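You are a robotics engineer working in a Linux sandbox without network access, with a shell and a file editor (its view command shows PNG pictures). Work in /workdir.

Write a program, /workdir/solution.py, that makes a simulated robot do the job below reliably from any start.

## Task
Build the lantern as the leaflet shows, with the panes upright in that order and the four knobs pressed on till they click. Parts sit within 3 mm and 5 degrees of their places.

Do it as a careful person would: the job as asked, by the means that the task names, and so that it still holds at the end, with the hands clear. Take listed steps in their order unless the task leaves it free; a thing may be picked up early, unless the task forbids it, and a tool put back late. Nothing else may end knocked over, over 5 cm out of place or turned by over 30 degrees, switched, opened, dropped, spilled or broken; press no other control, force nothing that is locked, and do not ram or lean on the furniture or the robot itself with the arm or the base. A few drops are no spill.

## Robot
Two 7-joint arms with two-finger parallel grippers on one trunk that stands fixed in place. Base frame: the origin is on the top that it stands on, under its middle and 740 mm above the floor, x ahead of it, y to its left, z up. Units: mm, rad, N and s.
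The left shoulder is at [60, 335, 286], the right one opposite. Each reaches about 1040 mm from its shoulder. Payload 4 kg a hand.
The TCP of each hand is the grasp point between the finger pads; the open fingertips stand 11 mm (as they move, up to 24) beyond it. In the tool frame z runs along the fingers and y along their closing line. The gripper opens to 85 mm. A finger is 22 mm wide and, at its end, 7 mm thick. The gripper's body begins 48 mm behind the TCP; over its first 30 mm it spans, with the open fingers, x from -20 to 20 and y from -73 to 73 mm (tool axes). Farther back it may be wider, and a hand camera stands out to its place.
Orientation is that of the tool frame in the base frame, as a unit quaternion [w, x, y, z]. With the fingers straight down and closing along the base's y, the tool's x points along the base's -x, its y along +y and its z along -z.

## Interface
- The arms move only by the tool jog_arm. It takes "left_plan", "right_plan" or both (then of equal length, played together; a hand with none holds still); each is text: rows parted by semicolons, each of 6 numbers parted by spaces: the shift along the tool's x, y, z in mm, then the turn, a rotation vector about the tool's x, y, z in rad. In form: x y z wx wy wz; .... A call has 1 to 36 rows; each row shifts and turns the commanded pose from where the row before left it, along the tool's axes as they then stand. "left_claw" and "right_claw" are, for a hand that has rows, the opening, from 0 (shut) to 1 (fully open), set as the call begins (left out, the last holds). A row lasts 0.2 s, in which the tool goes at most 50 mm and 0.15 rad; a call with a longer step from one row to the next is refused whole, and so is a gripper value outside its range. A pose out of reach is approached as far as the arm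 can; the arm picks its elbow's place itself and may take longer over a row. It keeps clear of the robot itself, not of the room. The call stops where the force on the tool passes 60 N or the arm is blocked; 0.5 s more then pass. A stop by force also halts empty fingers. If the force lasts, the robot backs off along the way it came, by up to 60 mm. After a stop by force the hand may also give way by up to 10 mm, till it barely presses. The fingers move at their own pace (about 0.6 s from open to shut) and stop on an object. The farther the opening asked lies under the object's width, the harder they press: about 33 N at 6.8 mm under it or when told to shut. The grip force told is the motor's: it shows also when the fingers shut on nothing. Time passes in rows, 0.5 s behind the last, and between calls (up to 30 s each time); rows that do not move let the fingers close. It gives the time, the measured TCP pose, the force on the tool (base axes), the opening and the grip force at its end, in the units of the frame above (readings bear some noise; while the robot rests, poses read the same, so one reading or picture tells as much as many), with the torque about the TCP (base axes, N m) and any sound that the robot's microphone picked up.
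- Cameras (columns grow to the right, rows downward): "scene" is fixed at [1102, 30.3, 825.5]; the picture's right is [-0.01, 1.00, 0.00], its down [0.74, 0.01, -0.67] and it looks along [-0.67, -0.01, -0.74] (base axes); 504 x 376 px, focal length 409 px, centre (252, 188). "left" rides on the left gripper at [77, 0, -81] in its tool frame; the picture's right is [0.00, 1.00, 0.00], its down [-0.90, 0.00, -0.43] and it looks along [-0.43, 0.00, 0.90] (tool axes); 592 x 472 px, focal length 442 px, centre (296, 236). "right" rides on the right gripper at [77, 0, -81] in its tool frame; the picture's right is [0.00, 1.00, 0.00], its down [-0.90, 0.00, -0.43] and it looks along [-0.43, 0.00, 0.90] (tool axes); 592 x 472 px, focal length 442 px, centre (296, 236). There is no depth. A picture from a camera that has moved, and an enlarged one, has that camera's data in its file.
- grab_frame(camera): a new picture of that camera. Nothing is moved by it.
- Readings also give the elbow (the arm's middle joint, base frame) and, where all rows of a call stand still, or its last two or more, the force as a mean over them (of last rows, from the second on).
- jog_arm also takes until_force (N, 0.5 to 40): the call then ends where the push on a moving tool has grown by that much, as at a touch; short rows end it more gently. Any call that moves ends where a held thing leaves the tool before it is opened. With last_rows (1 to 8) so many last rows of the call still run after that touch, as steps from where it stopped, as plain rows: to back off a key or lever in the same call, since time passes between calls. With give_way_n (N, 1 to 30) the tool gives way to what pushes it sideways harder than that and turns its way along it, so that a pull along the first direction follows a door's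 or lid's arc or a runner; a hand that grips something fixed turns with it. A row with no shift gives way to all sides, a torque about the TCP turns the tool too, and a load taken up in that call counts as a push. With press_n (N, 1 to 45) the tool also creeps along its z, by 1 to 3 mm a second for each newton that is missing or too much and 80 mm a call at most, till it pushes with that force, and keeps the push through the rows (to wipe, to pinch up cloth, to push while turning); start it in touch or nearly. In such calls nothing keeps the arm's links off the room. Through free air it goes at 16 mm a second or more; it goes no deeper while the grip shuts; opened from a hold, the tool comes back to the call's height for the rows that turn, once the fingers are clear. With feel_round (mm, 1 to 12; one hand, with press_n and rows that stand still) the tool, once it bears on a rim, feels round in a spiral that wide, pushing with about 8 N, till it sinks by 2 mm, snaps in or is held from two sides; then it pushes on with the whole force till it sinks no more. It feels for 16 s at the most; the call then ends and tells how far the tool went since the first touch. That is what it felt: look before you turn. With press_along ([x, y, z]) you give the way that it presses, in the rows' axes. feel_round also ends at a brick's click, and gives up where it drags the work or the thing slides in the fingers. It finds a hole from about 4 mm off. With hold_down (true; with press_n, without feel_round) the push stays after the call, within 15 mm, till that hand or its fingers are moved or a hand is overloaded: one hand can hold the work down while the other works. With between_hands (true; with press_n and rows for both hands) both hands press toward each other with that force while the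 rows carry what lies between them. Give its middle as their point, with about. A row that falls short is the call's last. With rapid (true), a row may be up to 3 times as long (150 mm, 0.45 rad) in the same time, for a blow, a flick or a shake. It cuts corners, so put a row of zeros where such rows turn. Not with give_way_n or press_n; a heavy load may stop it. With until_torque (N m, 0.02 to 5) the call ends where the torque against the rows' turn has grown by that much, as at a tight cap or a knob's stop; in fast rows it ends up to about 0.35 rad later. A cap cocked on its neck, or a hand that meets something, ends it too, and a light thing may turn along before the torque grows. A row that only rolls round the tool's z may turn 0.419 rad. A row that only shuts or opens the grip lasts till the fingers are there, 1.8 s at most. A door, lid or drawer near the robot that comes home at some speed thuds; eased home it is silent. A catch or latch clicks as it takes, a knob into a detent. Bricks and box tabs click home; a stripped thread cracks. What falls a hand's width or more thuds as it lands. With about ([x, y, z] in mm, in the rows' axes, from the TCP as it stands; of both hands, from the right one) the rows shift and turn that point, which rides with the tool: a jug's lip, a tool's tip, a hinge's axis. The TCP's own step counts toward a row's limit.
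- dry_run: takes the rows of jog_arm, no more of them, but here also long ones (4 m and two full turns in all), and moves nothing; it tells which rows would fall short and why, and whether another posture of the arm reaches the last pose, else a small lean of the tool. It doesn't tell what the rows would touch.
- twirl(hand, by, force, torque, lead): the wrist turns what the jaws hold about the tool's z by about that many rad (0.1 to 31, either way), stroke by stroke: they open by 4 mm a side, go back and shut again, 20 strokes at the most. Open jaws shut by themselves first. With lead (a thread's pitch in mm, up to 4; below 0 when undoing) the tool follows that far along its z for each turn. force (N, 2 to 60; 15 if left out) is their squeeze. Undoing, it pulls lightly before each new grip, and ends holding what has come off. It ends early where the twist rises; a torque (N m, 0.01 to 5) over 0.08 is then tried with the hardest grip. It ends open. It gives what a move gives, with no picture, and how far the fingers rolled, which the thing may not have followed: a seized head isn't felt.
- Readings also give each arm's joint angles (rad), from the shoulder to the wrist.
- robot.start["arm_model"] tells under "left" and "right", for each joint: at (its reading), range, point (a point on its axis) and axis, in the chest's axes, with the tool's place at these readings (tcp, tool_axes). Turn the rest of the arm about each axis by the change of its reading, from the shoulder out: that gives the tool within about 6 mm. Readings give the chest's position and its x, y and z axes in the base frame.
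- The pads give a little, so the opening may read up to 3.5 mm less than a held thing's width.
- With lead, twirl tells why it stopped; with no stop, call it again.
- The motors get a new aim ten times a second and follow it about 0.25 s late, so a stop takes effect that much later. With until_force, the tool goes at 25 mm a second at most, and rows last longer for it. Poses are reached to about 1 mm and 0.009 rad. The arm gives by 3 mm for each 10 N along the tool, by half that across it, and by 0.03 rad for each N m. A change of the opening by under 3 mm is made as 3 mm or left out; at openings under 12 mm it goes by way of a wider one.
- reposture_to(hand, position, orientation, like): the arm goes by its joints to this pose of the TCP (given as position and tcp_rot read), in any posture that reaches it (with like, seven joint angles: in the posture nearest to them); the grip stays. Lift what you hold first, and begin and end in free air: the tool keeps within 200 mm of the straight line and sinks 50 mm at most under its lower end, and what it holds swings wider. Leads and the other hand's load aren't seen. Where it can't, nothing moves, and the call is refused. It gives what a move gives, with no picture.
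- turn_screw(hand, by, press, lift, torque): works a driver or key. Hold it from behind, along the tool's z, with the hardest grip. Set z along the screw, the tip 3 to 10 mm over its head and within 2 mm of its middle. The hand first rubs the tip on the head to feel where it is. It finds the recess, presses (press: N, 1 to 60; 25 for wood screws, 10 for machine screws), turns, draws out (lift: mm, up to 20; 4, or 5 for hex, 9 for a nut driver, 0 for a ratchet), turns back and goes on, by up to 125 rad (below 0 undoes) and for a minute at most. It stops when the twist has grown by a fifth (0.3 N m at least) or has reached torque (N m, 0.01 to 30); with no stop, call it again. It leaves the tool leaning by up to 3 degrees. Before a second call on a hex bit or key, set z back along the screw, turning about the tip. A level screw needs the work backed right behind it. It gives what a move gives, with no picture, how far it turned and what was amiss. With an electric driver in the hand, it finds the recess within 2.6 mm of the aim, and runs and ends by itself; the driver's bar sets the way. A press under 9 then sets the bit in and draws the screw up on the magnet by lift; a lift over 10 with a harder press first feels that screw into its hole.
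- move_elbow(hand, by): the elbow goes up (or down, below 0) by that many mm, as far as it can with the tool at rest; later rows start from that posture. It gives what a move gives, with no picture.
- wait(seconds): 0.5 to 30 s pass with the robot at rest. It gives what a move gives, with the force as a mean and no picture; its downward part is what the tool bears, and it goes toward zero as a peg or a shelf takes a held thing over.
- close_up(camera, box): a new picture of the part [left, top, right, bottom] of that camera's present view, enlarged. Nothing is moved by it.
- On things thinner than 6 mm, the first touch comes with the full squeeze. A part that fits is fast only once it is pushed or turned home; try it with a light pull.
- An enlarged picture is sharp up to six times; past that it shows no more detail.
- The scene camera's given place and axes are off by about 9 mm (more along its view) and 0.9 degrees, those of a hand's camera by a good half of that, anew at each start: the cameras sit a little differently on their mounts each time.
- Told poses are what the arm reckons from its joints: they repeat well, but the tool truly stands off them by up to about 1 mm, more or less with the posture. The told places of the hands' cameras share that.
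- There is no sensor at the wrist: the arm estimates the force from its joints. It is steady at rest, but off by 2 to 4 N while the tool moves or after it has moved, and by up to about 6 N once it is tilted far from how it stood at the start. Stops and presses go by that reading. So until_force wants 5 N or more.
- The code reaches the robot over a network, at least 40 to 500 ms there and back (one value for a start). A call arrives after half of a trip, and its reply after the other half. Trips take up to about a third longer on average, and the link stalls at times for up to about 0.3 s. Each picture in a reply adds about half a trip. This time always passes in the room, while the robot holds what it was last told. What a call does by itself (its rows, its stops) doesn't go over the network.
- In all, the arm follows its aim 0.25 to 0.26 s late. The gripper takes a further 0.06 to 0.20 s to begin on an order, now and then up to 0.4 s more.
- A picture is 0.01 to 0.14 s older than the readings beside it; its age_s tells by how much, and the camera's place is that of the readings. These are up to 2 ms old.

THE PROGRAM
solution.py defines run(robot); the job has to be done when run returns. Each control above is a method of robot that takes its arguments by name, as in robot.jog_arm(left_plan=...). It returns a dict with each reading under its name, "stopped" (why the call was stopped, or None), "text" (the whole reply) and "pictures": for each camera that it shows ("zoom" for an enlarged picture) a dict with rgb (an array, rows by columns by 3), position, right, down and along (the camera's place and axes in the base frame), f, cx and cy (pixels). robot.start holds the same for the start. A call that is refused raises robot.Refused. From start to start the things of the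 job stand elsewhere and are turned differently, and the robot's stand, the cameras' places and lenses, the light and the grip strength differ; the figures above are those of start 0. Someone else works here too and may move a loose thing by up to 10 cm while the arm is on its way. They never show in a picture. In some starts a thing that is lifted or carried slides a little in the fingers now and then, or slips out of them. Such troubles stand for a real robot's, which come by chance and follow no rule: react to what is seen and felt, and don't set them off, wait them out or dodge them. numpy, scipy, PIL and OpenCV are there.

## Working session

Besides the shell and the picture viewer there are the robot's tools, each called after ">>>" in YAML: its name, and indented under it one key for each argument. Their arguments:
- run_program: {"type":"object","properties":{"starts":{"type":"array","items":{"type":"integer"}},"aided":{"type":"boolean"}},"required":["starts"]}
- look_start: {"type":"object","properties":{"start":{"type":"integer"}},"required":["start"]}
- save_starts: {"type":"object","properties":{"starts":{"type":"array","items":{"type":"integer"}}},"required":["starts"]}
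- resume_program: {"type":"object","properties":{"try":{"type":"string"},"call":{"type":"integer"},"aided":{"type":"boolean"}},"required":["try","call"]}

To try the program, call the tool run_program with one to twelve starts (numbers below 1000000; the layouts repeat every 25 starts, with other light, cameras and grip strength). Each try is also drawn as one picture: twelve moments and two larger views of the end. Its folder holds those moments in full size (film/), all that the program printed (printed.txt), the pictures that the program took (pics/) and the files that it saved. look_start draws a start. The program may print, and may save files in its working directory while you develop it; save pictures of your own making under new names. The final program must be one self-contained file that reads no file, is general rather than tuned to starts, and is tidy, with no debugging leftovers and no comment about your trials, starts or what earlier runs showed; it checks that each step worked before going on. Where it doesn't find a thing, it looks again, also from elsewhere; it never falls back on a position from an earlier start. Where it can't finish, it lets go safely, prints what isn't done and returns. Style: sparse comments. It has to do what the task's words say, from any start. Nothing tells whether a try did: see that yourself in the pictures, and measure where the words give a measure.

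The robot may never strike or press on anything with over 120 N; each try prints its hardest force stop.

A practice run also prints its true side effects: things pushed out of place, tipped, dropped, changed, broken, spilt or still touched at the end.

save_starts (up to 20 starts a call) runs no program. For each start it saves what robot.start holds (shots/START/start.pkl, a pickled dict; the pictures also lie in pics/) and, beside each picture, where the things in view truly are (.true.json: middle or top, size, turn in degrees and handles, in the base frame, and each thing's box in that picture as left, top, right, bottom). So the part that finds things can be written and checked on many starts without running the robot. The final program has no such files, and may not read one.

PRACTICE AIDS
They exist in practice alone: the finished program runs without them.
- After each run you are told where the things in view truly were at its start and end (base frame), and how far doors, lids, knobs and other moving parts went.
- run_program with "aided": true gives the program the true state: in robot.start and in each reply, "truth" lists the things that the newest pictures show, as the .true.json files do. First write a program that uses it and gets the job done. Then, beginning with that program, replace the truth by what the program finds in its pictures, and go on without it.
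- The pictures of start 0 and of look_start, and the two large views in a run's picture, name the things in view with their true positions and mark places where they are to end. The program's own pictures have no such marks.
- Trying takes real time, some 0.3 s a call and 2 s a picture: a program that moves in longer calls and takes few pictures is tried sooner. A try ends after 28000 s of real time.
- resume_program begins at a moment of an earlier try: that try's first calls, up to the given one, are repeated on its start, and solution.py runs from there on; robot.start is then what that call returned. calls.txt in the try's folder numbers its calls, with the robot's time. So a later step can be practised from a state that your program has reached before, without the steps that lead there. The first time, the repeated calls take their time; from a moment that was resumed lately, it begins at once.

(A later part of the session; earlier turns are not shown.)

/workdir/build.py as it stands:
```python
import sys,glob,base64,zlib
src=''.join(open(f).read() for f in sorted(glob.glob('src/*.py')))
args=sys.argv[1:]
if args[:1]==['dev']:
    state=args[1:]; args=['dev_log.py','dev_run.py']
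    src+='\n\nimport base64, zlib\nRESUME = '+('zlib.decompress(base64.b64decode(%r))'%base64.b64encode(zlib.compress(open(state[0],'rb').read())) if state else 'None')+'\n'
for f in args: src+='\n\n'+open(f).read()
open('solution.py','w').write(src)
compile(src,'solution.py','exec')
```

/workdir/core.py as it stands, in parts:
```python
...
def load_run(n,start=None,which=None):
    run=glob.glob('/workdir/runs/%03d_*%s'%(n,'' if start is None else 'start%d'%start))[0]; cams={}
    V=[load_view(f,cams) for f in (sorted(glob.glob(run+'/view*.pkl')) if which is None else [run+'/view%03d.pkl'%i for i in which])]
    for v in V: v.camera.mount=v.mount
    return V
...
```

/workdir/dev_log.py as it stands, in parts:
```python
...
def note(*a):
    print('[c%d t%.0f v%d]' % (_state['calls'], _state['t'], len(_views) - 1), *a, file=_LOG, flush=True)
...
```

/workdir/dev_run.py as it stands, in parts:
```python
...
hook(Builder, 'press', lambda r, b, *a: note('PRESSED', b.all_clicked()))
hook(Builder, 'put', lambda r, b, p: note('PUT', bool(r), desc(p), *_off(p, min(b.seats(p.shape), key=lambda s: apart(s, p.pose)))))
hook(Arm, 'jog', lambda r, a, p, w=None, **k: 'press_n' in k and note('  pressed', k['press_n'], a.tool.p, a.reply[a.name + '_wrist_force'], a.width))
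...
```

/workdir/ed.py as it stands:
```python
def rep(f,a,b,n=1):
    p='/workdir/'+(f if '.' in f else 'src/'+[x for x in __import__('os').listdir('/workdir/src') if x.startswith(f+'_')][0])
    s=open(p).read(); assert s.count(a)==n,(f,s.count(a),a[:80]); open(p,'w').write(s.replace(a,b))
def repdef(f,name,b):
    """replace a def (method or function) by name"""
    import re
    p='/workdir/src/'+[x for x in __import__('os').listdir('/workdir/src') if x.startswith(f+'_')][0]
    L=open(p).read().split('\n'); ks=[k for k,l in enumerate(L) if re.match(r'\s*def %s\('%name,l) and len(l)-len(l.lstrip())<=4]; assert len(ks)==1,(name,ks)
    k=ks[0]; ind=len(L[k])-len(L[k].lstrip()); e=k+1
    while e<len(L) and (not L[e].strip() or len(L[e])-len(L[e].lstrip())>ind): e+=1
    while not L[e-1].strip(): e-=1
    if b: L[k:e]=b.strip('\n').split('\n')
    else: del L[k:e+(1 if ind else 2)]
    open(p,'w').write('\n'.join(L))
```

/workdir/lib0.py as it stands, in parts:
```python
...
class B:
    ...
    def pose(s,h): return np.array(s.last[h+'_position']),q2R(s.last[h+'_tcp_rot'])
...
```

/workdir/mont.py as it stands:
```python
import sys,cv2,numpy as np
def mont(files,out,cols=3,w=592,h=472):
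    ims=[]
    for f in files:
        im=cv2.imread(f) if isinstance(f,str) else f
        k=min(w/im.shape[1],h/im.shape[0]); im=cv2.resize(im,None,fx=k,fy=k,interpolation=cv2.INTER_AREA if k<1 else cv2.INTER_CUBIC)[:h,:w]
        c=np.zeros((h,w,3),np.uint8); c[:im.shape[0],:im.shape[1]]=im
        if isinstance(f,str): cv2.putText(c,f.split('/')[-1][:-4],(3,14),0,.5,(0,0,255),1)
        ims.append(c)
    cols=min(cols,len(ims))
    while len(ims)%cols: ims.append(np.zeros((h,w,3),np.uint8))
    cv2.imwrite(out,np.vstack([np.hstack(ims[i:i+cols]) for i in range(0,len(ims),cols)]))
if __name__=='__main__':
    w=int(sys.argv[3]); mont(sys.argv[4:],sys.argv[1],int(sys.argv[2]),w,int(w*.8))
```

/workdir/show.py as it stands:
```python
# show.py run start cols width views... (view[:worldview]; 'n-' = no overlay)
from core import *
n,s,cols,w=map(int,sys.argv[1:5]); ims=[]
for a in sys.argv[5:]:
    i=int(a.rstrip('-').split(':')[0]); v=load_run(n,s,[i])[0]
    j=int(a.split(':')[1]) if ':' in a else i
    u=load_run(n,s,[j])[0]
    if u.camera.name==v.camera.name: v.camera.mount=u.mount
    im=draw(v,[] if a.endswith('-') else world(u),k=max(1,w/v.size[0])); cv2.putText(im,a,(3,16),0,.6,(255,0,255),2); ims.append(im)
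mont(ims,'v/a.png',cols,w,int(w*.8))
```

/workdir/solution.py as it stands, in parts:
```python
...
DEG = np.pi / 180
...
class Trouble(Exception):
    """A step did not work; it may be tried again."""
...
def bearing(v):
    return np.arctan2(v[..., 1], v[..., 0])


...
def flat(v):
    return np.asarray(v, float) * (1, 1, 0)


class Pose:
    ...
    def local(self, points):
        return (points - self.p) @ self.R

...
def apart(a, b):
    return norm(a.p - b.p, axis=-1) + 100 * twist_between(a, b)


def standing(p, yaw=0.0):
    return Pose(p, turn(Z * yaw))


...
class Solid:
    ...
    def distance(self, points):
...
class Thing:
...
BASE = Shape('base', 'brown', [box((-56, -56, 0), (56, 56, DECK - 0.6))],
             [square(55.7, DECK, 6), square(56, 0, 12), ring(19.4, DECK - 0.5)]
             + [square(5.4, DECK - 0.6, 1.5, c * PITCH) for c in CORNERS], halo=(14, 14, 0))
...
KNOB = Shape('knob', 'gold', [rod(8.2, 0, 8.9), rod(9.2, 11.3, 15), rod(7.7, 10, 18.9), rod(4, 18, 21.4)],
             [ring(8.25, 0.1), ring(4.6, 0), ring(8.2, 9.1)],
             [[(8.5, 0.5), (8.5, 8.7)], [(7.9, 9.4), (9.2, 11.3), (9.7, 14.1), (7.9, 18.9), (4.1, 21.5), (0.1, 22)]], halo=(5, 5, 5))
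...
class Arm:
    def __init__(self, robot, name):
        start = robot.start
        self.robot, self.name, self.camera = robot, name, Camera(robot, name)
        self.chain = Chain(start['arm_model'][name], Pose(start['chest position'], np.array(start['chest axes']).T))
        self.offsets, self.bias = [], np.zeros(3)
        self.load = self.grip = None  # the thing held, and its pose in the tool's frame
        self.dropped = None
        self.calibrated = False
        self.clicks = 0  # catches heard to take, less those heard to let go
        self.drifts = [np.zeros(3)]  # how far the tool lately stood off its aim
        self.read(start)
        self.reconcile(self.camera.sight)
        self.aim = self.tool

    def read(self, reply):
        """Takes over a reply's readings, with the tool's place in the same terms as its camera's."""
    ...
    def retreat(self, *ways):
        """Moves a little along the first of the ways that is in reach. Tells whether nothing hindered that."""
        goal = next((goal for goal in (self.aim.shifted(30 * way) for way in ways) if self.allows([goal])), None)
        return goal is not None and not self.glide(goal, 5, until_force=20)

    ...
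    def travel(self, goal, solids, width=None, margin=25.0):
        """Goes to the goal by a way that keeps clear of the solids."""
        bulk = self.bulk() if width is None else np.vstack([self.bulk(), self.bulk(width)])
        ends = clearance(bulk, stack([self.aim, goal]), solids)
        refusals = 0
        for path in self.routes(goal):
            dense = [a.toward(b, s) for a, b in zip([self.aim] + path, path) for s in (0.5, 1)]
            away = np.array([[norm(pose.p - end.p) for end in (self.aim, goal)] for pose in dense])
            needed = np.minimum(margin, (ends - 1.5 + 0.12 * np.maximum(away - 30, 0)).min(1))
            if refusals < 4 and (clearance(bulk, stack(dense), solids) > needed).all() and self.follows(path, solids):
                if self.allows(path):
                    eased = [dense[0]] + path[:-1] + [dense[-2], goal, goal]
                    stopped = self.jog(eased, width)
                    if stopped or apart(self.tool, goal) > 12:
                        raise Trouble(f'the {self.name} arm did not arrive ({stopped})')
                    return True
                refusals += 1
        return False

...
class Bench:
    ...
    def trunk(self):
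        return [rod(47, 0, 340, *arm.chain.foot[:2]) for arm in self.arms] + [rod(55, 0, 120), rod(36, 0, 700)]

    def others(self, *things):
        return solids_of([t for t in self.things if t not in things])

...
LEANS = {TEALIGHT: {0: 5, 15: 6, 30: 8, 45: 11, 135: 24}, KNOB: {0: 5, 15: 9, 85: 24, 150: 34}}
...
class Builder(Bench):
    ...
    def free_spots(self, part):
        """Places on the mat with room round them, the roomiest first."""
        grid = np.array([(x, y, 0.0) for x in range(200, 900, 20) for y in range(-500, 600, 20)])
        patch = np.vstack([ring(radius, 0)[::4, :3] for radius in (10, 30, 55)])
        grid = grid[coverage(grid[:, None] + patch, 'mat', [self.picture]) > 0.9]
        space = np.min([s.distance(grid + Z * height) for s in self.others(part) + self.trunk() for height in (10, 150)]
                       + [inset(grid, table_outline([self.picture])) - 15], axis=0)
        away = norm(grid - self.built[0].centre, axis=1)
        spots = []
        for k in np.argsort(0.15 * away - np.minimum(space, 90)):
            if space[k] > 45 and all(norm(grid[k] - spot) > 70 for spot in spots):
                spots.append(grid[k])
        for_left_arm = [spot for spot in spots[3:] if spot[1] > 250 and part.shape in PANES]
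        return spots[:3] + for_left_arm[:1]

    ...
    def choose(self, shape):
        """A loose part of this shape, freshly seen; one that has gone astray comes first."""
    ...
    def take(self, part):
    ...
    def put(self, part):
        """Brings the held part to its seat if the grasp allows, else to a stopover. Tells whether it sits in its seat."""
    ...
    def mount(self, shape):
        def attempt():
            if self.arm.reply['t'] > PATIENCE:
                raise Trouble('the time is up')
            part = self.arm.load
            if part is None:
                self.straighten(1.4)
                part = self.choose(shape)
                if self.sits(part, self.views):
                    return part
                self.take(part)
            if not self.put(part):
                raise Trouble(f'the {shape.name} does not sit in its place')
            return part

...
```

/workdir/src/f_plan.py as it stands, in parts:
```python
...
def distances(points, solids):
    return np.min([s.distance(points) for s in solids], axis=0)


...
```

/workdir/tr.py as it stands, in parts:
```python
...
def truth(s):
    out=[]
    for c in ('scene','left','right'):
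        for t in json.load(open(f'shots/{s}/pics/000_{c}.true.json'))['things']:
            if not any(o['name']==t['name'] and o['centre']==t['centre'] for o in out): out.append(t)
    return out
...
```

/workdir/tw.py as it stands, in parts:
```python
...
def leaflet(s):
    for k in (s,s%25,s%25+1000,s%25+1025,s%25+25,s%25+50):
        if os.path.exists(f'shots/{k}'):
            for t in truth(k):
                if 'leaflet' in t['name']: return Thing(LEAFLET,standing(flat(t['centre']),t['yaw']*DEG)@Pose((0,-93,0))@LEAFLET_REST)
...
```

View /workdir/runs/044_start229/film.png

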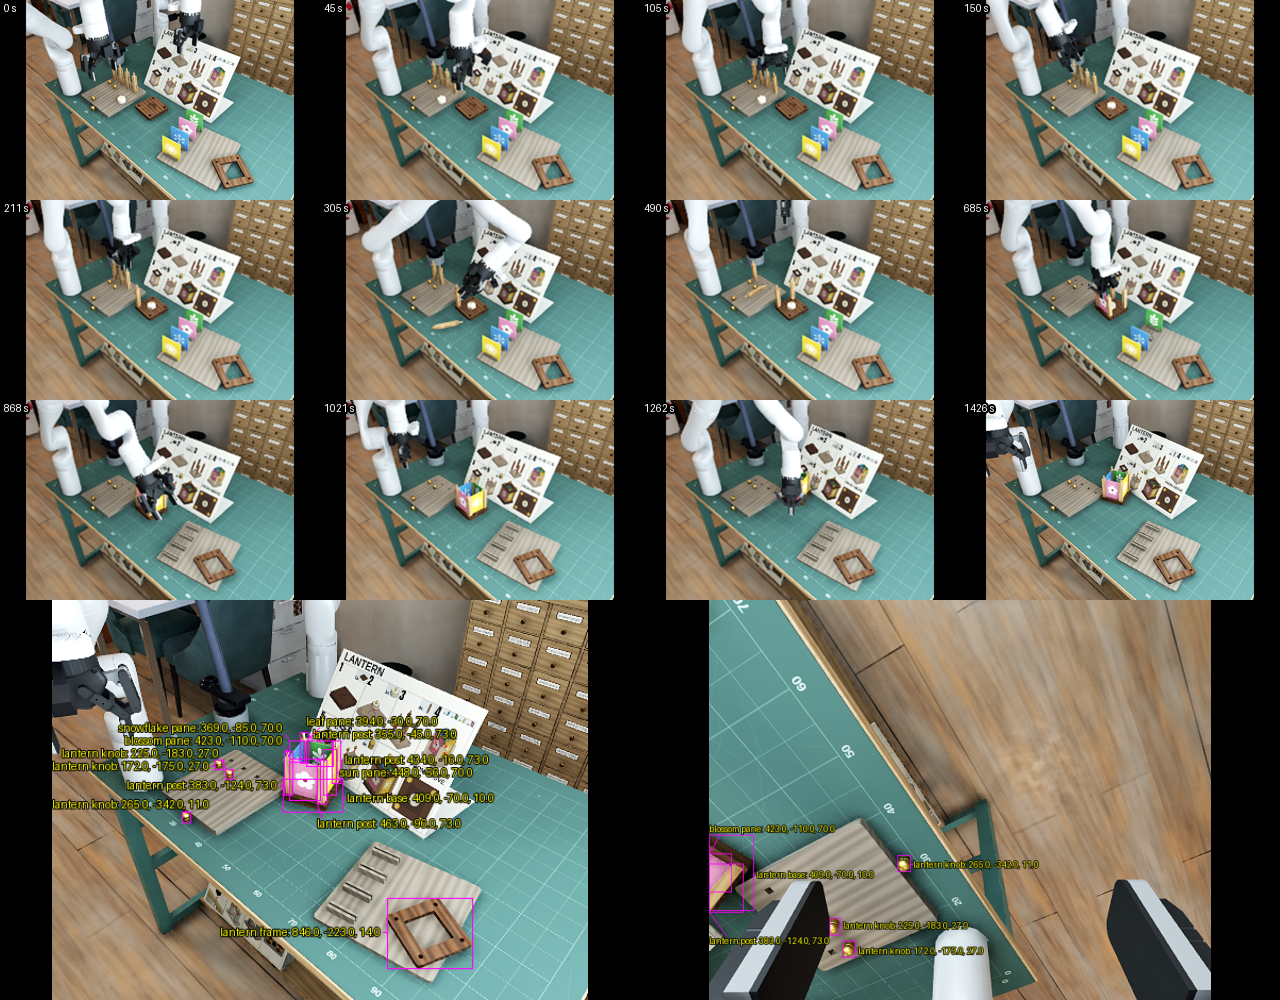

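```bash
cd /workdir && ls runs | tail -5; ls runs/044_start229 | head -30; cut -c1-230 runs/044_start229/log.txt | head -50; head -5 runs/044_start229/calls.txt; sed -n '770,776p' runs/044_start229/calls.txt; wc -l runs/044_start229/calls.txt
```

```text
042_start226
042_start227
042_start228
042_start229
044_start229
calls.txt
film
film.png
log.txt
pics
printed.txt
solution.py
view000.pkl
view001.pkl
view002.pkl
view003.pkl
view004.pkl
view005.pkl
view006.pkl
[c780 t1350 v1] TROUBLE the right arm did not arrive (None)
[c782 t1352 v1]     jog_arm stopped in row 2 (right hand): the force on the tool passed its limit at 72 N (the readings are from after the stop); the commanded pose is now the measured one []
[c782 t1352 v1] TROUBLE the right arm did not arrive (stopped in row 2 (right hand): the force on the tool passed its limit at 72 N (the readings are from after the stop); the commanded pose is now the measured one)
[c791 t1365 v4]   likeliest 3 knob c[430.7 -32.1   8.8] yaw-163.0 lean103.1/104 0.23 0.43
[c791 t1365 v4]   likeliest 28 knob c[431.8 -31.9  11.3] yaw66.2 lean74.5/-23 0.39 0.45
[c791 t1365 v4]   likeliest 28 knob c[433.4 -30.9  10.8] yaw23.9 lean78.5/-68 0.41 0.42
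[c791 t1365 v4]   likeliest 58 knob c[433.7 -31.5   9.3] yaw22.6 lean76.0/-70 0.47 0.43
[c791 t1365 v4]   likeliest 28 knob c[433.7 -31.5   9.5] yaw22.7 lean76.2/-70 0.47 0.43
[c791 t1365 v4]   likeliest 58 knob c[433.6 -31.4   9.6] yaw22.7 lean76.7/-69 0.47 0.43
[c791 t1365 v4]   likeliest 28 knob c[433.6 -31.4   9.6] yaw22.7 lean76.7/-69 0.47 0.43
[c799 t1397 v6] TROUBLE the right arm did not arrive (None)
[c801 t1399 v6]     jog_arm stopped in row 3 (right hand): the force on the tool passed its limit at 68 N (the readings are from after the stop); the commanded pose is now the measured one []
[c801 t1399 v6] TROUBLE the right arm did not arrive (stopped in row 3 (right hand): the force on the tool passed its limit at 68 N (the readings are from after the stop); the commanded pose is now the measured one)
[c803 t1401 v6] TROUBLE the right arm did not arrive (None)
[c805 t1402 v6]     jog_arm stopped in row 2 (right hand): the force on the tool passed its limit at 71 N (the readings are from after the stop); the commanded pose is now the measured one []
[c805 t1402 v6] TROUBLE the right arm did not arrive (stopped in row 2 (right hand): the force on the tool passed its limit at 71 N (the readings are from after the stop); the commanded pose is now the measured one)
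[c807 t1404 v6] TROUBLE the right arm did not arrive (None)
[c809 t1406 v6]     jog_arm stopped in row 2 (right hand): the force on the tool passed its limit at 68 N (the readings are from after the stop); the commanded pose is now the measured one []
[c809 t1406 v6] TROUBLE the right arm did not arrive (stopped in row 2 (right hand): the force on the tool passed its limit at 68 N (the readings are from after the stop); the commanded pose is now the measured one)
[c811 t1408 v6] TROUBLE the right arm did not arrive (None)
[c813 t1409 v6]     jog_arm stopped in row 2 (right hand): the force on the tool passed its limit at 69 N (the readings are from after the stop); the commanded pose is now the measured one []
[c813 t1409 v6] TROUBLE the right arm did not arrive (stopped in row 2 (right hand): the force on the tool passed its limit at 69 N (the readings are from after the stop); the commanded pose is now the measured one)
[c815 t1411 v6] TROUBLE the right arm did not arrive (None)
[c817 t1412 v6]     jog_arm stopped in row 2 (right hand): the force on the tool passed its limit at 68 N (the readings are from after the stop); the commanded pose is now the measured one []
[c817 t1412 v6] TROUBLE the right arm did not arrive (stopped in row 2 (right hand): the force on the tool passed its limit at 68 N (the readings are from after the stop); the commanded pose is now the measured one)
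[c819 t1414 v6] TROUBLE the right arm did not arrive (None)
[c821 t1416 v6]     jog_arm stopped in row 2 (right hand): the force on the tool passed its limit at 70 N (the readings are from after the stop); the commanded pose is now the measured one []
[c821 t1416 v6] TROUBLE the right arm did not arrive (stopped in row 2 (right hand): the force on the tool passed its limit at 70 N (the readings are from after the stop); the commanded pose is now the measured one)
[c823 t1418 v6] TROUBLE the right arm did not arrive (None)
[c825 t1419 v6]     jog_arm stopped in row 2 (right hand): the force on the tool passed its limit at 70 N (the readings are from after the stop); the commanded pose is now the measured one []
[c825 t1419 v6] TROUBLE the right arm did not arrive (stopped in row 2 (right hand): the force on the tool passed its limit at 70 N (the readings are from after the stop); the commanded pose is now the measured one)
[c825 t1419 v6] TROUBLE the right arm did not arrive (stopped in row 2 (right hand): the force on the tool passed its limit at 70 N (the readings are from after the stop); the commanded pose is now the measured one)
[c827 t1426 v6]   arrived off [3.39 3.32 0.45] 0.017429388088314148
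[c827 t1426 v6] END cpu 27.068677371
1 0.2 s dry_run
2 2.4 s jog_arm
3 3.6 s jog_arm
4 3.8 s dry_run
5 6.0 s jog_arm
770 1332.0 s close_up
771 1332.9 s dry_run
772 1336.9 s jog_arm
773 1337.5 s dry_run
774 1339.7 s jog_arm
775 1339.8 s close_up
776 1340.2 s dry_run
827 runs/044_start229/calls.txt
```

```bash
cd /workdir; grep -l "did not arrive" runs/0[23]*/log.txt; grep -H "did not arrive" runs/0[23][2-9]*/log.txt | cut -c1-200 | tail -30; grep -H "arrived off" runs/03[4-9]*/log.txt | cut -c1-150 | awk '{print}' | tail -12
```

```text
runs/023_start119/log.txt
runs/025_start153/log.txt
runs/039_start209/log.txt
runs/023_start119/log.txt:[c548 t961 v145] TROUBLE the right arm did not arrive (None)
runs/025_start153/log.txt:[c185 t391 v58] TROUBLE the left arm did not arrive (stopped in row 10 (left hand): the force on the tool passed its limit at 74 N (the readings are from after the stop); the
runs/025_start153/log.txt:[c243 t503 v77] TROUBLE the left arm did not arrive (stopped in row 11 (left hand): the force on the tool passed its limit at 72 N (the readings are from after the stop); the
runs/039_start209/log.txt:[c104 t176 v23] TROUBLE the right arm did not arrive (stopped in row 2 (right hand): the force on the tool passed its limit at 84 N (the readings are from after the stop); th
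runs/034_start173/log.txt:[c340 t563 v101]   arrived off [ 3.46 -1.28 -2.99] 0.009563279811673256
runs/034_start173/log.txt:[c554 t898 v174]   arrived off [5.35 1.94 6.14] 0.01700257564167621
runs/034_start177/log.txt:[c555 t911 v171]   arrived off [ 3.83 -0.56 -0.82] 0.0064922624746189045
runs/034_start179/log.txt:[c451 t714 v142]   arrived off [-2.92 -1.4   2.9 ] 0.007940593998480728
runs/034_start183/log.txt:[c13 t33 v0]   arrived off [-1.99  0.02  2.87] 0.008331017491452913
runs/036_start183/log.txt:[c434 t784 v129]   arrived off [-3.88  1.53  0.87] 0.008957686015083838
runs/038_start205/log.txt:[c378 t643 v114]   arrived off [ 4.54 -1.83 -1.23] 0.009456047295446824
runs/039_start212/log.txt:[c453 t688 v143]   arrived off [-1.48 -0.64  4.55] 0.020469122965974022
```

```bash
cd /workdir && python3 - <<'EOF'
from core import *
for i in range(7):
    v=load_run(44,229,[i])[0]; e=v.info['extra']; print(i,e['call'],e['tool'][0],e['tool'][1][:,2])
EOF
ls runs/044_start229/film; python3 show.py 44 229 4 420 0 1 2 3 4 5 6
```

```text
0 775 [334.2  -63.67 151.87] [-0.  0. -1.]
1 778 [527.99 -56.4  216.62] [-0.  0. -1.]
2 785 [ 325.72 -100.75   80.73] [ 0.26  0.2  -0.94]
3 788 [464.6  -40.5  154.83] [-0.28 -0.2  -0.94]
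4 791 [334.66 -63.93 154.08] [-0.01 -0.01 -1.  ]
5 794 [314.24 -59.57 121.97] [ 0.26  0.21 -0.94]
6 797 [482.75 -60.59 234.61] [ 0.26  0.21 -0.94]
00_0s.png
01_45s.png
02_105s.png
03_150s.png
04_211s.png
05_305s.png
06_490s.png
07_685s.png
08_868s.png
09_1021s.png
10_1262s.png
11_1426s.png
```

```bash
cd /workdir && python3 - <<'EOF'
from ed import *
rep('d',"""        self.clicks = 0  # catches heard to take, less those heard to let go
""","""        self.clicks = 0  # catches heard to take, less those heard to let go
        self.knocks = 0  # ways that were thought free and were not
""")
rep('d',"""                    if stopped or apart(self.tool, goal) > 12:
""","""                    if stopped or apart(self.tool, goal) > 12:
                        self.knocks += 1
                        self.retreat(Z, -self.tool.z)
""")
rep('g',"""                raise Trouble('the time is up')
""","""                raise Trouble('the time is up')
            if sum(arm.knocks for arm in self.arms) > 2:
                raise Trouble('something unseen is in the way')
""")
rep('g',"""        space = np.min([s.distance(grid + Z * height) for s in self.others(part) + self.trunk() for height in (10, 150)]
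""","""        space = np.min([distances(grid + Z * height, self.others(part) + self.trunk()) for height in (10, 150)]
""")
EOF
cat > dev_pocket.txt <<'EOF'
PATIENCE = 2000.0
_build = Builder.build
def build(b):
    base = b.built[0]; F = standing(flat(base.centre), bearing(b.easel[0].pose.x))
    foot = F.local(b.easel[0].pose.p)[1]; edge = F.local(base.corners)[:, 1].max()
    r = np.random.default_rng(int(abs(base.centre[0]) * 100))
    spots = [F @ np.array([r.uniform(-55, 45), min((foot + edge) / 2, edge + r.uniform(14, 30)), 0]) for _ in range(20)]
    spots = [s for s in spots if distances(s[None] + Z * 5, b.others())[0] > 16][:1]
    note('POCKET', foot, edge, [(s, F.local(s)) for s in spots])
    keep = LEANS[KNOB]
    b.free_spots = lambda part: spots; b.goals = lambda part, grasp: []; LEANS[KNOB] = {85: 5}
    try:
        part = b.choose(KNOB); b.take(part); b.put(part)
    except Trouble: pass
    del b.free_spots, b.goals; LEANS[KNOB] = keep
    note('POCKET DONE')
    _build(b)
Builder.build = build
EOF
python3 build.py dev && cat dev_pocket.txt >> solution.py && python3 -c "compile(open('solution.py').read(),'s','exec')"; python3 - <<'EOF'
from tw import *
for s in range(25):
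    T=truth(s); b=[t for t in T if 'base' in t['name']][0]; L=leaflet(s)
    F=standing(flat(b['centre']),bearing(L.pose.x)); B=Thing(BASE,standing(flat(b['centre']),b['yaw']*DEG))
    print(s,F.local(L.pose.p)[:2].round(),round(F.local(L.pose.p)[1]-F.local(B.corners)[:,1].max()),end=' | ')
EOF
```

```text
0 [-13. 138.] 60 | 1 [ -3. 139.] 71 | 2 [ 48. 106.] 31 | 3 [114. 133.] 60 | 4 [ 40. 113.] 51 | 5 [ -1. 182.] 106 | 6 [-35. 169.] 96 | 7 [ 47. 163.] 97 | 8 [ 65. 135.] 77 | 9 [  3. 141.] 69 | 10 [ 36. 125.] 51 | 11 [ 22. 155.] 97 | 12 [-27. 100.] 34 | 13 [ -4. 131.] 55 | 14 [-58. 184.] 107 | 15 [ -5. 133.] 70 | 16 [-56. 159.] 81 | 17 [-45. 178.] 114 | 18 [-40. 171.] 100 | 19 [  9. 153.] 76 | 20 [  5. 163.] 103 | 21 [-69. 114.] 57 | 22 [-34. 132.] 66 | 23 [ 16. 165.] 107 | 24 [ 15. 123.] 61 | 
```

>>> run_program:
  starts: [250,251,253,254,258,260,263,271]
  aided: false

```text
start 250: the program ran to its end; ended at 1071 s after 606 calls; force stops 0; side effects: none; picture: runs/045_start250/film.png
truly, at the start (base frame, mm): lantern base middle [420.0, 23.0, 10.0], turned 78.0 degrees; battery tealight middle [311.0, -202.0, 34.0], turned 131.0 degrees; lantern post middle [146.0, -186.0, 69.0], turned 45.0 degrees; lantern post middle [183.0, -149.0, 69.0], turned 45.0 degrees; lantern post middle [220.0, -112.0, 69.0], turned 45.0 degrees; lantern post middle [257.0, -76.0, 69.0], turned 45.0 degrees; blossom pane middle [537.0, 165.0, 59.0], turned 37.0 degrees; sun pane middle [607.0, 73.0, 59.0], turned 37.0 degrees; leaf pane middle [502.0, 211.0, 59.0], turned 37.0 degrees; snowflake pane middle [572.0, 119.0, 59.0], turned 37.0 degrees; lantern frame middle [729.0, 216.0, 14.0], turned 124.0 degrees; lantern knob middle [321.0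, -307.0, 11.0], turned -20.0 degrees; lantern knob middle [237.0, -189.0, 27.0], turned -164.0 degrees; lantern knob middle [280.0, -349.0, 9.0], turned 47.0 degrees; lantern leaflet middle [248.0, 177.0, 133.0], turned 45.0 degrees; lantern post board middle [255.0, -184.0, 8.0], turned 45.0 degrees
truly, at the end (base frame, mm): lantern base middle [420.0, 23.0, 10.0], turned 78.0 degrees; lantern post middle [388.0, 73.0, 73.0], turned -102.0 degrees; lantern post middle [470.0, 55.0, 73.0], turned 168.0 degrees; lantern post middle [370.0, -9.0, 73.0], turned -12.0 degrees; lantern post middle [452.0, -27.0, 73.0], turned 78.0 degrees; blossom pane middle [379.0, 32.0, 70.0], turned 78.0 degrees; sun pane middle [411.0, -18.0, 70.0], turned -12.0 degrees; leaf pane middle [461.0, 14.0, 70.0], turned 78.0 degrees; snowflake pane middle [429.0, 64.0, 70.0], turned -12.0 degrees; lantern frame middle [420.0, 23.0, 125.0], turned 78.0 degrees; lantern knob middle [452.0, -27.0, 141.0], turned 62.0 degrees; lantern knob middle [388.0, 73.0, 141.0], turned -153.0 degrees; lantern knob middle [470.0, 55.0, 141.0], turned 106.0 degrees; lantern knob middle [370.0, -9.0, 141.0], turned 136.0 degrees
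The lantern is built.

start 251: the program ran to its end; ended at 148 s after 65 calls; force stops 0; side effects: lantern knob0 is still touched; picture: runs/045_start251/film.png
truly, at the start (base frame, mm): lantern base middle [458.0, -179.0, 10.0], turned 12.0 degrees; battery tealight middle [313.0, -233.0, 34.0], turned 106.0 degrees; lantern post middle [172.0, -135.0, 69.0], turned 0.0 degrees; lantern post middle [224.0, -135.0, 69.0], turned 0.0 degrees; lantern post middle [276.0, -135.0, 69.0], turned 0.0 degrees; lantern post middle [328.0, -135.0, 69.0], turned 0.0 degrees; blossom pane middle [701.0, -181.0, 59.0], turned -5.0 degrees; sun pane middle [691.0, -297.0, 59.0], turned -5.0 degrees; leaf pane middle [707.0, -124.0, 59.0], turned -5.0 degrees; snowflake pane middle [696.0, -239.0, 59.0], turned -5.0 degrees; lantern frame middle [851.0, -214.0, 14.0], turned 81.0 degrees; lantern knob middle [213.0, -354.0, 11.0], turned -135.0 degrees; lantern knob middle [141.0, -252.0, 27.0], turned -143.0 degrees; lantern knob middle [259.0, -266.0, 27.0], turned -160.0 degrees; lantern leaflet middle [467.0, 53.0, 133.0], turned -3.0 degrees; lantern post board middle [250.0, -210.0, 8.0], turned 0.0 degrees
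truly, at the end (base frame, mm): lantern base middle [458.0, -179.0, 10.0], turned 12.0 degrees; battery tealight middle [313.0, -233.0, 34.0], turned 106.0 degrees; lantern post middle [172.0, -135.0, 69.0], turned 0.0 degrees; lantern post middle [224.0, -135.0, 69.0], turned 0.0 degrees; lantern post middle [276.0, -135.0, 69.0], turned 0.0 degrees; lantern post middle [328.0, -135.0, 69.0], turned 0.0 degrees; blossom pane middle [701.0, -181.0, 59.0], turned -5.0 degrees; sun pane middle [691.0, -297.0, 59.0], turned -5.0 degrees; leaf pane middle [707.0, -124.0, 59.0], turned -5.0 degrees; snowflake pane middle [696.0, -239.0, 59.0], turned -5.0 degrees; lantern frame middle [851.0, -214.0, 14.0], turned 81.0 degrees; lantern knob middle [163.0, -78.0, 38.0], turned 4.0 degrees; lantern knob middle [213.0, -354.0, 11.0], turned -135.0 degrees; lantern knob middle [141.0, -252.0, 27.0], turned -143.0 degrees; lantern knob middle [259.0, -266.0, 27.0], turned -160.0 degrees; lantern post board middle [250.0, -210.0, 8.0], turned 0.0 degrees
", line 2175, in run
    builder.build()
    ~~~~~~~~~~~~~^^
  File "solution.py", line 2335, in build
    part = b.choose(KNOB); b.take(part); b.put(part)
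                                         ~~~~~^^^^^^
  File "solution.py", line 2208, in g
    r = f(*a, **k); after(r, *a, **k); return r
  File "solution.py", line 1982, in put
    for poses in (self.seats(shape), self.stands(part)))
                  ~~~~~~~~~~^^^^^^^
  File "solution.py", line 1713, in seats
    seats = [Pose(pin + Z * FRAME_THICK, base.R) for pin, seat in zip(pins, KNOB_SEATS) if not self.mounted(KNOB, seat)]
                  ~~~~^~~~~~~~~~~~~~~~~
TypeError: unsupported operand type(s) for +: 'NoneType' and 'float'

start 253: the program ran to its end; ended at 134 s after 65 calls; force stops 0; side effects: lantern knob3 is still touched; picture: runs/045_start253/film.png
truly, at the start (base frame, mm): lantern base middle [391.0, 67.0, 10.0], turned 25.0 degrees; battery tealight middle [313.0, -43.0, 34.0], turned -25.0 degrees; lantern post middle [146.0, -115.0, 69.0], turned 45.0 degrees; lantern post middle [183.0, -78.0, 69.0], turned 45.0 degrees; lantern post middle [220.0, -42.0, 69.0], turned 45.0 degrees; lantern post middle [257.0, -5.0, 69.0], turned 45.0 degrees; blossom pane middle [562.0, 213.0, 59.0], turned 54.0 degrees; sun pane middle [656.0, 144.0, 59.0], turned 54.0 degrees; leaf pane middle [516.0, 247.0, 59.0], turned 54.0 degrees; snowflake pane middle [609.0, 179.0, 59.0], turned 54.0 degrees; lantern frame middle [741.0, 244.0, 14.0], turned 35.0 degrees; lantern knob middle [221.0, -210.0, 27.0], turned -47.0 degrees; lantern knob middle [253.0, -102.0, 27.0], turned 28.0 degrees; lantern knob middle [105.0, -215.0, 9.0], turned -60.0 degrees; lantern knob middle [346.0, -190.0, 27.0], turned -56.0 degrees; lantern leaflet middle [299.0, 303.0, 133.0], turned 48.0 degrees
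truly, at the end (base frame, mm): lantern base middle [391.0, 67.0, 10.0], turned 25.0 degrees; battery tealight middle [313.0, -43.0, 34.0], turned -25.0 degrees; lantern post middle [146.0, -115.0, 69.0], turned 45.0 degrees; lantern post middle [183.0, -78.0, 69.0], turned 45.0 degrees; lantern post middle [220.0, -42.0, 69.0], turned 45.0 degrees; lantern post middle [257.0, -5.0, 69.0], turned 45.0 degrees; blossom pane middle [562.0, 213.0, 59.0], turned 54.0 degrees; sun pane middle [656.0, 144.0, 59.0], turned 54.0 degrees; leaf pane middle [516.0, 247.0, 59.0], turned 54.0 degrees; snowflake pane middle [609.0, 179.0, 59.0], turned 54.0 degrees; lantern frame middle [741.0, 244.0, 14.0], turned 35.0 degrees; lantern knob middle [221.0, -210.0, 27.0], turned -47.0 degrees; lantern knob middle [253.0, -102.0, 27.0], turned 28.0 degrees; lantern knob middle [105.0, -215.0, 9.0], turned -60.0 degrees; lantern knob middle [346.0, -190.0, 57.0], turned -55.0 degrees; lantern post board middle [255.0, -113.0, 8.0], turned 45.0 degrees
", line 2175, in run
    builder.build()
    ~~~~~~~~~~~~~^^
  File "solution.py", line 2335, in build
    part = b.choose(KNOB); b.take(part); b.put(part)
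                                         ~~~~~^^^^^^
  File "solution.py", line 2208, in g
    r = f(*a, **k); after(r, *a, **k); return r
  File "solution.py", line 1982, in put
    for poses in (self.seats(shape), self.stands(part)))
                  ~~~~~~~~~~^^^^^^^
  File "solution.py", line 1713, in seats
    seats = [Pose(pin + Z * FRAME_THICK, base.R) for pin, seat in zip(pins, KNOB_SEATS) if not self.mounted(KNOB, seat)]
                  ~~~~^~~~~~~~~~~~~~~~~
TypeError: unsupported operand type(s) for +: 'NoneType' and 'float'

start 254: the program ran to its end; ended at 136 s after 65 calls; force stops 0; side effects: lantern knob1 is still touched; picture: runs/045_start254/film.png
truly, at the start (base frame, mm): lantern base middle [460.0, -156.0, 10.0], turned -7.0 degrees; battery tealight middle [328.0, -223.0, 34.0], turned -142.0 degrees; lantern post middle [172.0, -135.0, 69.0], turned 0.0 degrees; lantern post middle [224.0, -135.0, 69.0], turned 0.0 degrees; lantern post middle [276.0, -135.0, 69.0], turned 0.0 degrees; lantern post middle [328.0, -135.0, 69.0], turned 0.0 degrees; blossom pane middle [689.0, -186.0, 59.0], turned 10.0 degrees; sun pane middle [708.0, -301.0, 59.0], turned 10.0 degrees; leaf pane middle [680.0, -129.0, 59.0], turned 10.0 degrees; snowflake pane middle [699.0, -244.0, 59.0], turned 10.0 degrees; lantern frame middle [905.0, -196.0, 12.0], turned -32.0 degrees; lantern knob middle [173.0, -174.0, 27.0], turned 123.0 degrees; lantern knob middle [226.0, -182.0, 27.0], turned -38.0 degrees; lantern knob middle [265.0, -342.0, 11.0], turned 48.0 degrees; lantern knob middle [224.0, -308.0, 27.0], turned 20.0 degrees; lantern leaflet middle [500.0, 50.0, 133.0], turned 0.0 degrees
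truly, at the end (base frame, mm): lantern base middle [460.0, -156.0, 10.0], turned -7.0 degrees; battery tealight middle [328.0, -223.0, 34.0], turned -143.0 degrees; lantern post middle [172.0, -135.0, 69.0], turned 0.0 degrees; lantern post middle [224.0, -135.0, 69.0], turned 0.0 degrees; lantern post middle [276.0, -135.0, 69.0], turned 0.0 degrees; lantern post middle [328.0, -135.0, 69.0], turned 0.0 degrees; blossom pane middle [689.0, -186.0, 59.0], turned 10.0 degrees; sun pane middle [708.0, -301.0, 59.0], turned 10.0 degrees; leaf pane middle [680.0, -129.0, 59.0], turned 10.0 degrees; snowflake pane middle [699.0, -244.0, 59.0], turned 10.0 degrees; lantern frame middle [905.0, -196.0, 12.0], turned -32.0 degrees; lantern knob middle [173.0, -174.0, 27.0], turned 123.0 degrees; lantern knob middle [226.0, -183.0, 57.0], turned -38.0 degrees; lantern knob middle [265.0, -342.0, 11.0], turned 48.0 degrees; lantern knob middle [224.0, -308.0, 27.0], turned 20.0 degrees; lantern post board middle [250.0, -210.0, 8.0], turned 0.0 degrees
", line 2175, in run
    builder.build()
    ~~~~~~~~~~~~~^^
  File "solution.py", line 2335, in build
    part = b.choose(KNOB); b.take(part); b.put(part)
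                                         ~~~~~^^^^^^
  File "solution.py", line 2208, in g
    r = f(*a, **k); after(r, *a, **k); return r
  File "solution.py", line 1982, in put
    for poses in (self.seats(shape), self.stands(part)))
                  ~~~~~~~~~~^^^^^^^
  File "solution.py", line 1713, in seats
    seats = [Pose(pin + Z * FRAME_THICK, base.R) for pin, seat in zip(pins, KNOB_SEATS) if not self.mounted(KNOB, seat)]
                  ~~~~^~~~~~~~~~~~~~~~~
TypeError: unsupported operand type(s) for +: 'NoneType' and 'float'

start 258: the program ran to its end; ended at 159 s after 65 calls; force stops 0; side effects: lantern knob2 is still touched; picture: runs/045_start258/film.png
truly, at the start (base frame, mm): lantern base middle [411.0, 3.0, 10.0], turned 43.0 degrees; battery tealight middle [328.0, -154.0, 34.0], turned -16.0 degrees; lantern post middle [146.0, -186.0, 69.0], turned 45.0 degrees; lantern post middle [183.0, -149.0, 69.0], turned 45.0 degrees; lantern post middle [220.0, -112.0, 69.0], turned 45.0 degrees; lantern post middle [257.0, -76.0, 69.0], turned 45.0 degrees; blossom pane middle [543.0, 138.0, 59.0], turned 41.0 degrees; sun pane middle [618.0, 50.0, 59.0], turned 41.0 degrees; leaf pane middle [505.0, 182.0, 59.0], turned 41.0 degrees; snowflake pane middle [581.0, 94.0, 59.0], turned 41.0 degrees; lantern frame middle [660.0, 234.0, 14.0], turned 140.0 degrees; lantern knob middle [356.0, -267.0, 11.0], turned 169.0 degrees; lantern knob middle [281.0, -207.0, 27.0], turned 26.0 degrees; lantern knob middle [323.0, -230.0, 27.0], turned -135.0 degrees; lantern knob middle [100.0, -143.0, 9.0], turned -120.0 degrees; lantern leaflet middle [296.0, 210.0, 133.0], turned 45.0 degrees
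truly, at the end (base frame, mm): lantern base middle [411.0, 3.0, 10.0], turned 43.0 degrees; battery tealight middle [328.0, -154.0, 34.0], turned -16.0 degrees; lantern post middle [146.0, -186.0, 69.0], turned 45.0 degrees; lantern post middle [183.0, -149.0, 69.0], turned 45.0 degrees; lantern post middle [220.0, -112.0, 69.0], turned 45.0 degrees; lantern post middle [257.0, -76.0, 69.0], turned 45.0 degrees; blossom pane middle [543.0, 138.0, 59.0], turned 41.0 degrees; sun pane middle [618.0, 50.0, 59.0], turned 41.0 degrees; leaf pane middle [505.0, 182.0, 59.0], turned 41.0 degrees; snowflake pane middle [581.0, 94.0, 59.0], turned 41.0 degrees; lantern frame middle [660.0, 234.0, 14.0], turned 140.0 degrees; lantern knob middle [356.0, -267.0, 11.0], turned 169.0 degrees; lantern knob middle [281.0, -207.0, 27.0], turned 26.0 degrees; lantern knob middle [323.0, -230.0, 57.0], turned -135.0 degrees; lantern knob middle [100.0, -143.0, 9.0], turned -120.0 degrees; lantern post board middle [255.0, -184.0, 8.0], turned 45.0 degrees
", line 2175, in run
    builder.build()
    ~~~~~~~~~~~~~^^
  File "solution.py", line 2335, in build
    part = b.choose(KNOB); b.take(part); b.put(part)
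                                         ~~~~~^^^^^^
  File "solution.py", line 2208, in g
    r = f(*a, **k); after(r, *a, **k); return r
  File "solution.py", line 1982, in put
    for poses in (self.seats(shape), self.stands(part)))
                  ~~~~~~~~~~^^^^^^^
  File "solution.py", line 1713, in seats
    seats = [Pose(pin + Z * FRAME_THICK, base.R) for pin, seat in zip(pins, KNOB_SEATS) if not self.mounted(KNOB, seat)]
                  ~~~~^~~~~~~~~~~~~~~~~
TypeError: unsupported operand type(s) for +: 'NoneType' and 'float'

start 260: the program ran to its end; ended at 1011 s after 559 calls; force stops 0; side effects: none; picture: runs/045_start260/film.png
truly, at the start (base frame, mm): lantern base middle [514.0, -168.0, 10.0], turned 24.0 degrees; battery tealight middle [358.0, -348.0, 24.0], turned -175.0 degrees; lantern post middle [222.0, -135.0, 69.0], turned 0.0 degrees; lantern post middle [274.0, -135.0, 69.0], turned 0.0 degrees; lantern post middle [326.0, -135.0, 69.0], turned 0.0 degrees; lantern post middle [378.0, -135.0, 69.0], turned 0.0 degrees; blossom pane middle [724.0, -183.0, 59.0], turned 8.0 degrees; sun pane middle [739.0, -298.0, 59.0], turned 8.0 degrees; leaf pane middle [716.0, -125.0, 59.0], turned 8.0 degrees; snowflake pane middle [731.0, -240.0, 59.0], turned 8.0 degrees; lantern frame middle [902.0, -171.0, 14.0], turned -9.0 degrees; lantern knob middle [197.0, -306.0, 27.0], turned 36.0 degrees; lantern knob middle [266.0, -349.0, 11.0], turned 6.0 degrees; lantern knob middle [241.0, -218.0, 27.0], turned 110.0 degrees; lantern leaflet middle [550.0, 50.0, 133.0], turned 0.0 degrees; lantern post board middle [300.0, -210.0, 8.0], turned 0.0 degrees
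truly, at the end (base frame, mm): lantern base middle [513.0, -168.0, 10.0], turned 23.0 degrees; lantern post middle [535.0, -112.0, 73.0], turned -156.0 degrees; lantern post middle [569.0, -190.0, 73.0], turned 113.0 degrees; lantern post middle [458.0, -146.0, 73.0], turned -66.0 degrees; lantern post middle [491.0, -223.0, 73.0], turned 24.0 degrees; blossom pane middle [497.0, -129.0, 70.0], turned 24.0 degrees; sun pane middle [474.0, -184.0, 70.0], turned -67.0 degrees; leaf pane middle [530.0, -206.0, 70.0], turned 24.0 degrees; snowflake pane middle [552.0, -151.0, 70.0], turned -66.0 degrees; lantern frame middle [513.0, -167.0, 125.0], turned 23.0 degrees; lantern knob middle [569.0, -190.0, 141.0], turned 99.0 degrees; lantern knob middle [458.0, -146.0, 141.0], turned 139.0 degrees; lantern knob middle [491.0, -223.0, 141.0], turned 180.0 degrees; lantern knob middle [535.0, -112.0, 141.0], turned 111.0 degrees
The lantern is built.

start 263: the program ran to its end; ended at 208 s after 89 calls; force stops 0; side effects: lantern knob1 is still touched; picture: runs/045_start263/film.png
truly, at the start (base frame, mm): lantern base middle [391.0, 61.0, 10.0], turned 17.0 degrees; battery tealight middle [293.0, -106.0, 34.0], turned 26.0 degrees; lantern post middle [146.0, -115.0, 69.0], turned 45.0 degrees; lantern post middle [183.0, -79.0, 69.0], turned 45.0 degrees; lantern post middle [220.0, -42.0, 69.0], turned 45.0 degrees; lantern post middle [257.0, -5.0, 69.0], turned 45.0 degrees; blossom pane middle [556.0, 203.0, 59.0], turned 34.0 degrees; sun pane middle [621.0, 107.0, 59.0], turned 34.0 degrees; leaf pane middle [524.0, 251.0, 59.0], turned 34.0 degrees; snowflake pane middle [589.0, 155.0, 59.0], turned 34.0 degrees; lantern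 frame middle [713.0, 312.0, 14.0], turned 6.0 degrees; lantern knob middle [288.0, -233.0, 27.0], turned 27.0 degrees; lantern knob middle [179.0, -272.0, 9.0], turned 159.0 degrees; lantern knob middle [372.0, -201.0, 11.0], turned -175.0 degrees; lantern knob middle [339.0, -221.0, 11.0], turned -43.0 degrees; lantern leaflet middle [224.0, 211.0, 133.0], turned 47.0 degrees
truly, at the end (base frame, mm): lantern base middle [391.0, 61.0, 10.0], turned 17.0 degrees; battery tealight middle [293.0, -106.0, 34.0], turned 26.0 degrees; lantern post middle [146.0, -115.0, 69.0], turned 45.0 degrees; lantern post middle [183.0, -79.0, 69.0], turned 45.0 degrees; lantern post middle [220.0, -42.0, 69.0], turned 45.0 degrees; lantern post middle [257.0, -5.0, 69.0], turned 45.0 degrees; blossom pane middle [556.0, 203.0, 59.0], turned 34.0 degrees; sun pane middle [621.0, 107.0, 59.0], turned 34.0 degrees; leaf pane middle [524.0, 251.0, 59.0], turned 34.0 degrees; snowflake pane middle [589.0, 155.0, 59.0], turned 34.0 degrees; lantern frame middle [713.0, 312.0, 14.0], turned 6.0 degrees; lantern knob middle [288.0, -233.0, 27.0], turned 27.0 degrees; lantern knob middle [178.0, -271.0, 39.0], turned 160.0 degrees; lantern knob middle [372.0, -201.0, 11.0], turned -175.0 degrees; lantern knob middle [339.0, -221.0, 11.0], turned -43.0 degrees; lantern post board middle [255.0, -113.0, 8.0], turned 45.0 degrees
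", line 2175, in run
    builder.build()
    ~~~~~~~~~~~~~^^
  File "solution.py", line 2335, in build
    part = b.choose(KNOB); b.take(part); b.put(part)
                                         ~~~~~^^^^^^
  File "solution.py", line 2208, in g
    r = f(*a, **k); after(r, *a, **k); return r
  File "solution.py", line 1982, in put
    for poses in (self.seats(shape), self.stands(part)))
                  ~~~~~~~~~~^^^^^^^
  File "solution.py", line 1713, in seats
    seats = [Pose(pin + Z * FRAME_THICK, base.R) for pin, seat in zip(pins, KNOB_SEATS) if not self.mounted(KNOB, seat)]
                  ~~~~^~~~~~~~~~~~~~~~~
TypeError: unsupported operand type(s) for +: 'NoneType' and 'float'

start 271: the program ran to its end; ended at 173 s after 66 calls; force stops 0; side effects: lantern knob0 is still touched; picture: runs/045_start271/film.png
truly, at the start (base frame, mm): lantern base middle [407.0, 101.0, 10.0], turned 39.0 degrees; battery tealight middle [317.0, -101.0, 34.0], turned -109.0 degrees; lantern post middle [146.0, -115.0, 69.0], turned 45.0 degrees; lantern post middle [183.0, -79.0, 69.0], turned 45.0 degrees; lantern post middle [220.0, -42.0, 69.0], turned 45.0 degrees; lantern post middle [257.0, -5.0, 69.0], turned 45.0 degrees; blossom pane middle [542.0, 208.0, 59.0], turned 37.0 degrees; sun pane middle [612.0, 115.0, 59.0], turned 37.0 degrees; leaf pane middle [508.0, 254.0, 59.0], turned 37.0 degrees; snowflake pane middle [577.0, 161.0, 59.0], turned 37.0 degrees; lantern frame middle [754.0, 238.0, 14.0], turned 112.0 degrees; lantern knob middle [260.0, -127.0, 27.0], turned 26.0 degrees; lantern knob middle [278.0, -275.0, 11.0], turned 164.0 degrees; lantern knob middle [278.0, -183.0, 27.0], turned 3.0 degrees; lantern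 knob middle [325.0, -250.0, 11.0], turned -165.0 degrees; lantern leaflet middle [221.0, 215.0, 133.0], turned 40.0 degrees
truly, at the end (base frame, mm): lantern base middle [407.0, 101.0, 10.0], turned 39.0 degrees; battery tealight middle [317.0, -101.0, 34.0], turned -109.0 degrees; lantern post middle [146.0, -115.0, 69.0], turned 45.0 degrees; lantern post middle [183.0, -79.0, 69.0], turned 45.0 degrees; lantern post middle [220.0, -42.0, 69.0], turned 45.0 degrees; lantern post middle [257.0, -5.0, 69.0], turned 45.0 degrees; blossom pane middle [542.0, 208.0, 59.0], turned 37.0 degrees; sun pane middle [612.0, 115.0, 59.0], turned 37.0 degrees; leaf pane middle [508.0, 254.0, 59.0], turned 37.0 degrees; snowflake pane middle [577.0, 161.0, 59.0], turned 37.0 degrees; lantern frame middle [754.0, 238.0, 14.0], turned 112.0 degrees; lantern knob middle [260.0, -127.0, 57.0], turned 26.0 degrees; lantern knob middle [278.0, -275.0, 11.0], turned 164.0 degrees; lantern knob middle [278.0, -183.0, 27.0], turned 3.0 degrees; lantern knob middle [325.0, -250.0, 11.0], turned -165.0 degrees; lantern post board middle [255.0, -113.0, 8.0], turned 45.0 degrees
", line 2175, in run
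    builder.build()
    ~~~~~~~~~~~~~^^
  File "solution.py", line 2335, in build
    part = b.choose(KNOB); b.take(part); b.put(part)
                                         ~~~~~^^^^^^
  File "solution.py", line 2208, in g
    r = f(*a, **k); after(r, *a, **k); return r
  File "solution.py", line 1982, in put
    for poses in (self.seats(shape), self.stands(part)))
                  ~~~~~~~~~~^^^^^^^
  File "solution.py", line 1713, in seats
    seats = [Pose(pin + Z * FRAME_THICK, base.R) for pin, seat in zip(pins, KNOB_SEATS) if not self.mounted(KNOB, seat)]
                  ~~~~^~~~~~~~~~~~~~~~~
TypeError: unsupported operand type(s) for +: 'NoneType' and 'float'
```

```bash
cd /workdir && for s in 250 260; do grep -E "POCKET|TROUBLE|MADE|RELOC" runs/045_start$s/log.txt | cut -c1-200; done; grep -h POCKET runs/045*/log.txt | cut -c1-200
sed -i 's/b.goals = lambda part, grasp: \[\];/b.goals = lambda part, grasp: []; b.seats = lambda shape: [];/; s/del b.free_spots, b.goals;/del b.free_spots, b.goals, b.seats;/' dev_pocket.txt; grep -n "PUT" dev_run.py; sed -i "s/min(b.seats(p.shape), key/min(b.seats(p.shape) or [Pose()], key/" dev_run.py
```

```text
[c47 t97 v12] POCKET 133.57929295552591 77.37814932212811 [(array([315.38,  65.79,   0.  ]), array([-43.85, 105.48,   0.  ]))]
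[c64 t158 v16] TROUBLE the fingers did not close well on the knob
[c64 t158 v16] POCKET DONE
[c47 t101 v12] POCKET 120.54285190123484 73.93452833667861 [(array([488.15, -74.31,   0.  ]), array([-26.41,  93.43,   0.  ]))]
[c56 t125 v15] TROUBLE the right arm found no free way
[c56 t125 v15] POCKET DONE
[c424 t774 v127] TROUBLE the knob is no longer where it was seen
[c47 t97 v12] POCKET 133.57929295552591 77.37814932212811 [(array([315.38,  65.79,   0.  ]), array([-43.85, 105.48,   0.  ]))]
[c64 t158 v16] POCKET DONE
[c47 t104 v12] POCKET 134.93529624724079 68.7106441589036 [(array([449.13, -83.12,   0.  ]), array([-14.19,  95.08,   0.  ]))]
[c47 t96 v12] POCKET 129.26479145314227 73.74331055579177 [(array([298.95, 108.24,   0.  ]), array([-30.12,  95.95,   0.  ]))]
[c47 t96 v12] POCKET 109.63817165804132 62.15280149409211 [(array([481.92, -71.02,   0.  ]), array([20.48, 85.19,  0.  ]))]
[c47 t114 v12] POCKET 131.99215051675048 57.63751340945982 [(array([380.93,  85.56,   0.  ]), array([35.37, 79.62,  0.  ]))]
[c47 t101 v12] POCKET 120.54285190123484 73.93452833667861 [(array([488.15, -74.31,   0.  ]), array([-26.41,  93.43,   0.  ]))]
[c56 t125 v15] POCKET DONE
[c47 t108 v12] POCKET 127.89709871346253 76.30146788484195 [(array([346.92, 151.67,   0.  ]), array([35.88, 93.83,  0.  ]))]
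[c47 t118 v12] POCKET 110.03084876397784 56.79845906526719 [(array([340.06, 149.19,   0.  ]), array([-19.9 ,  79.15,   0.  ]))]
15:hook(Builder, 'put', lambda r, b, p: note('PUT', bool(r), desc(p), *_off(p, min(b.seats(p.shape), key=lambda s: apart(s, p.pose)))))
```

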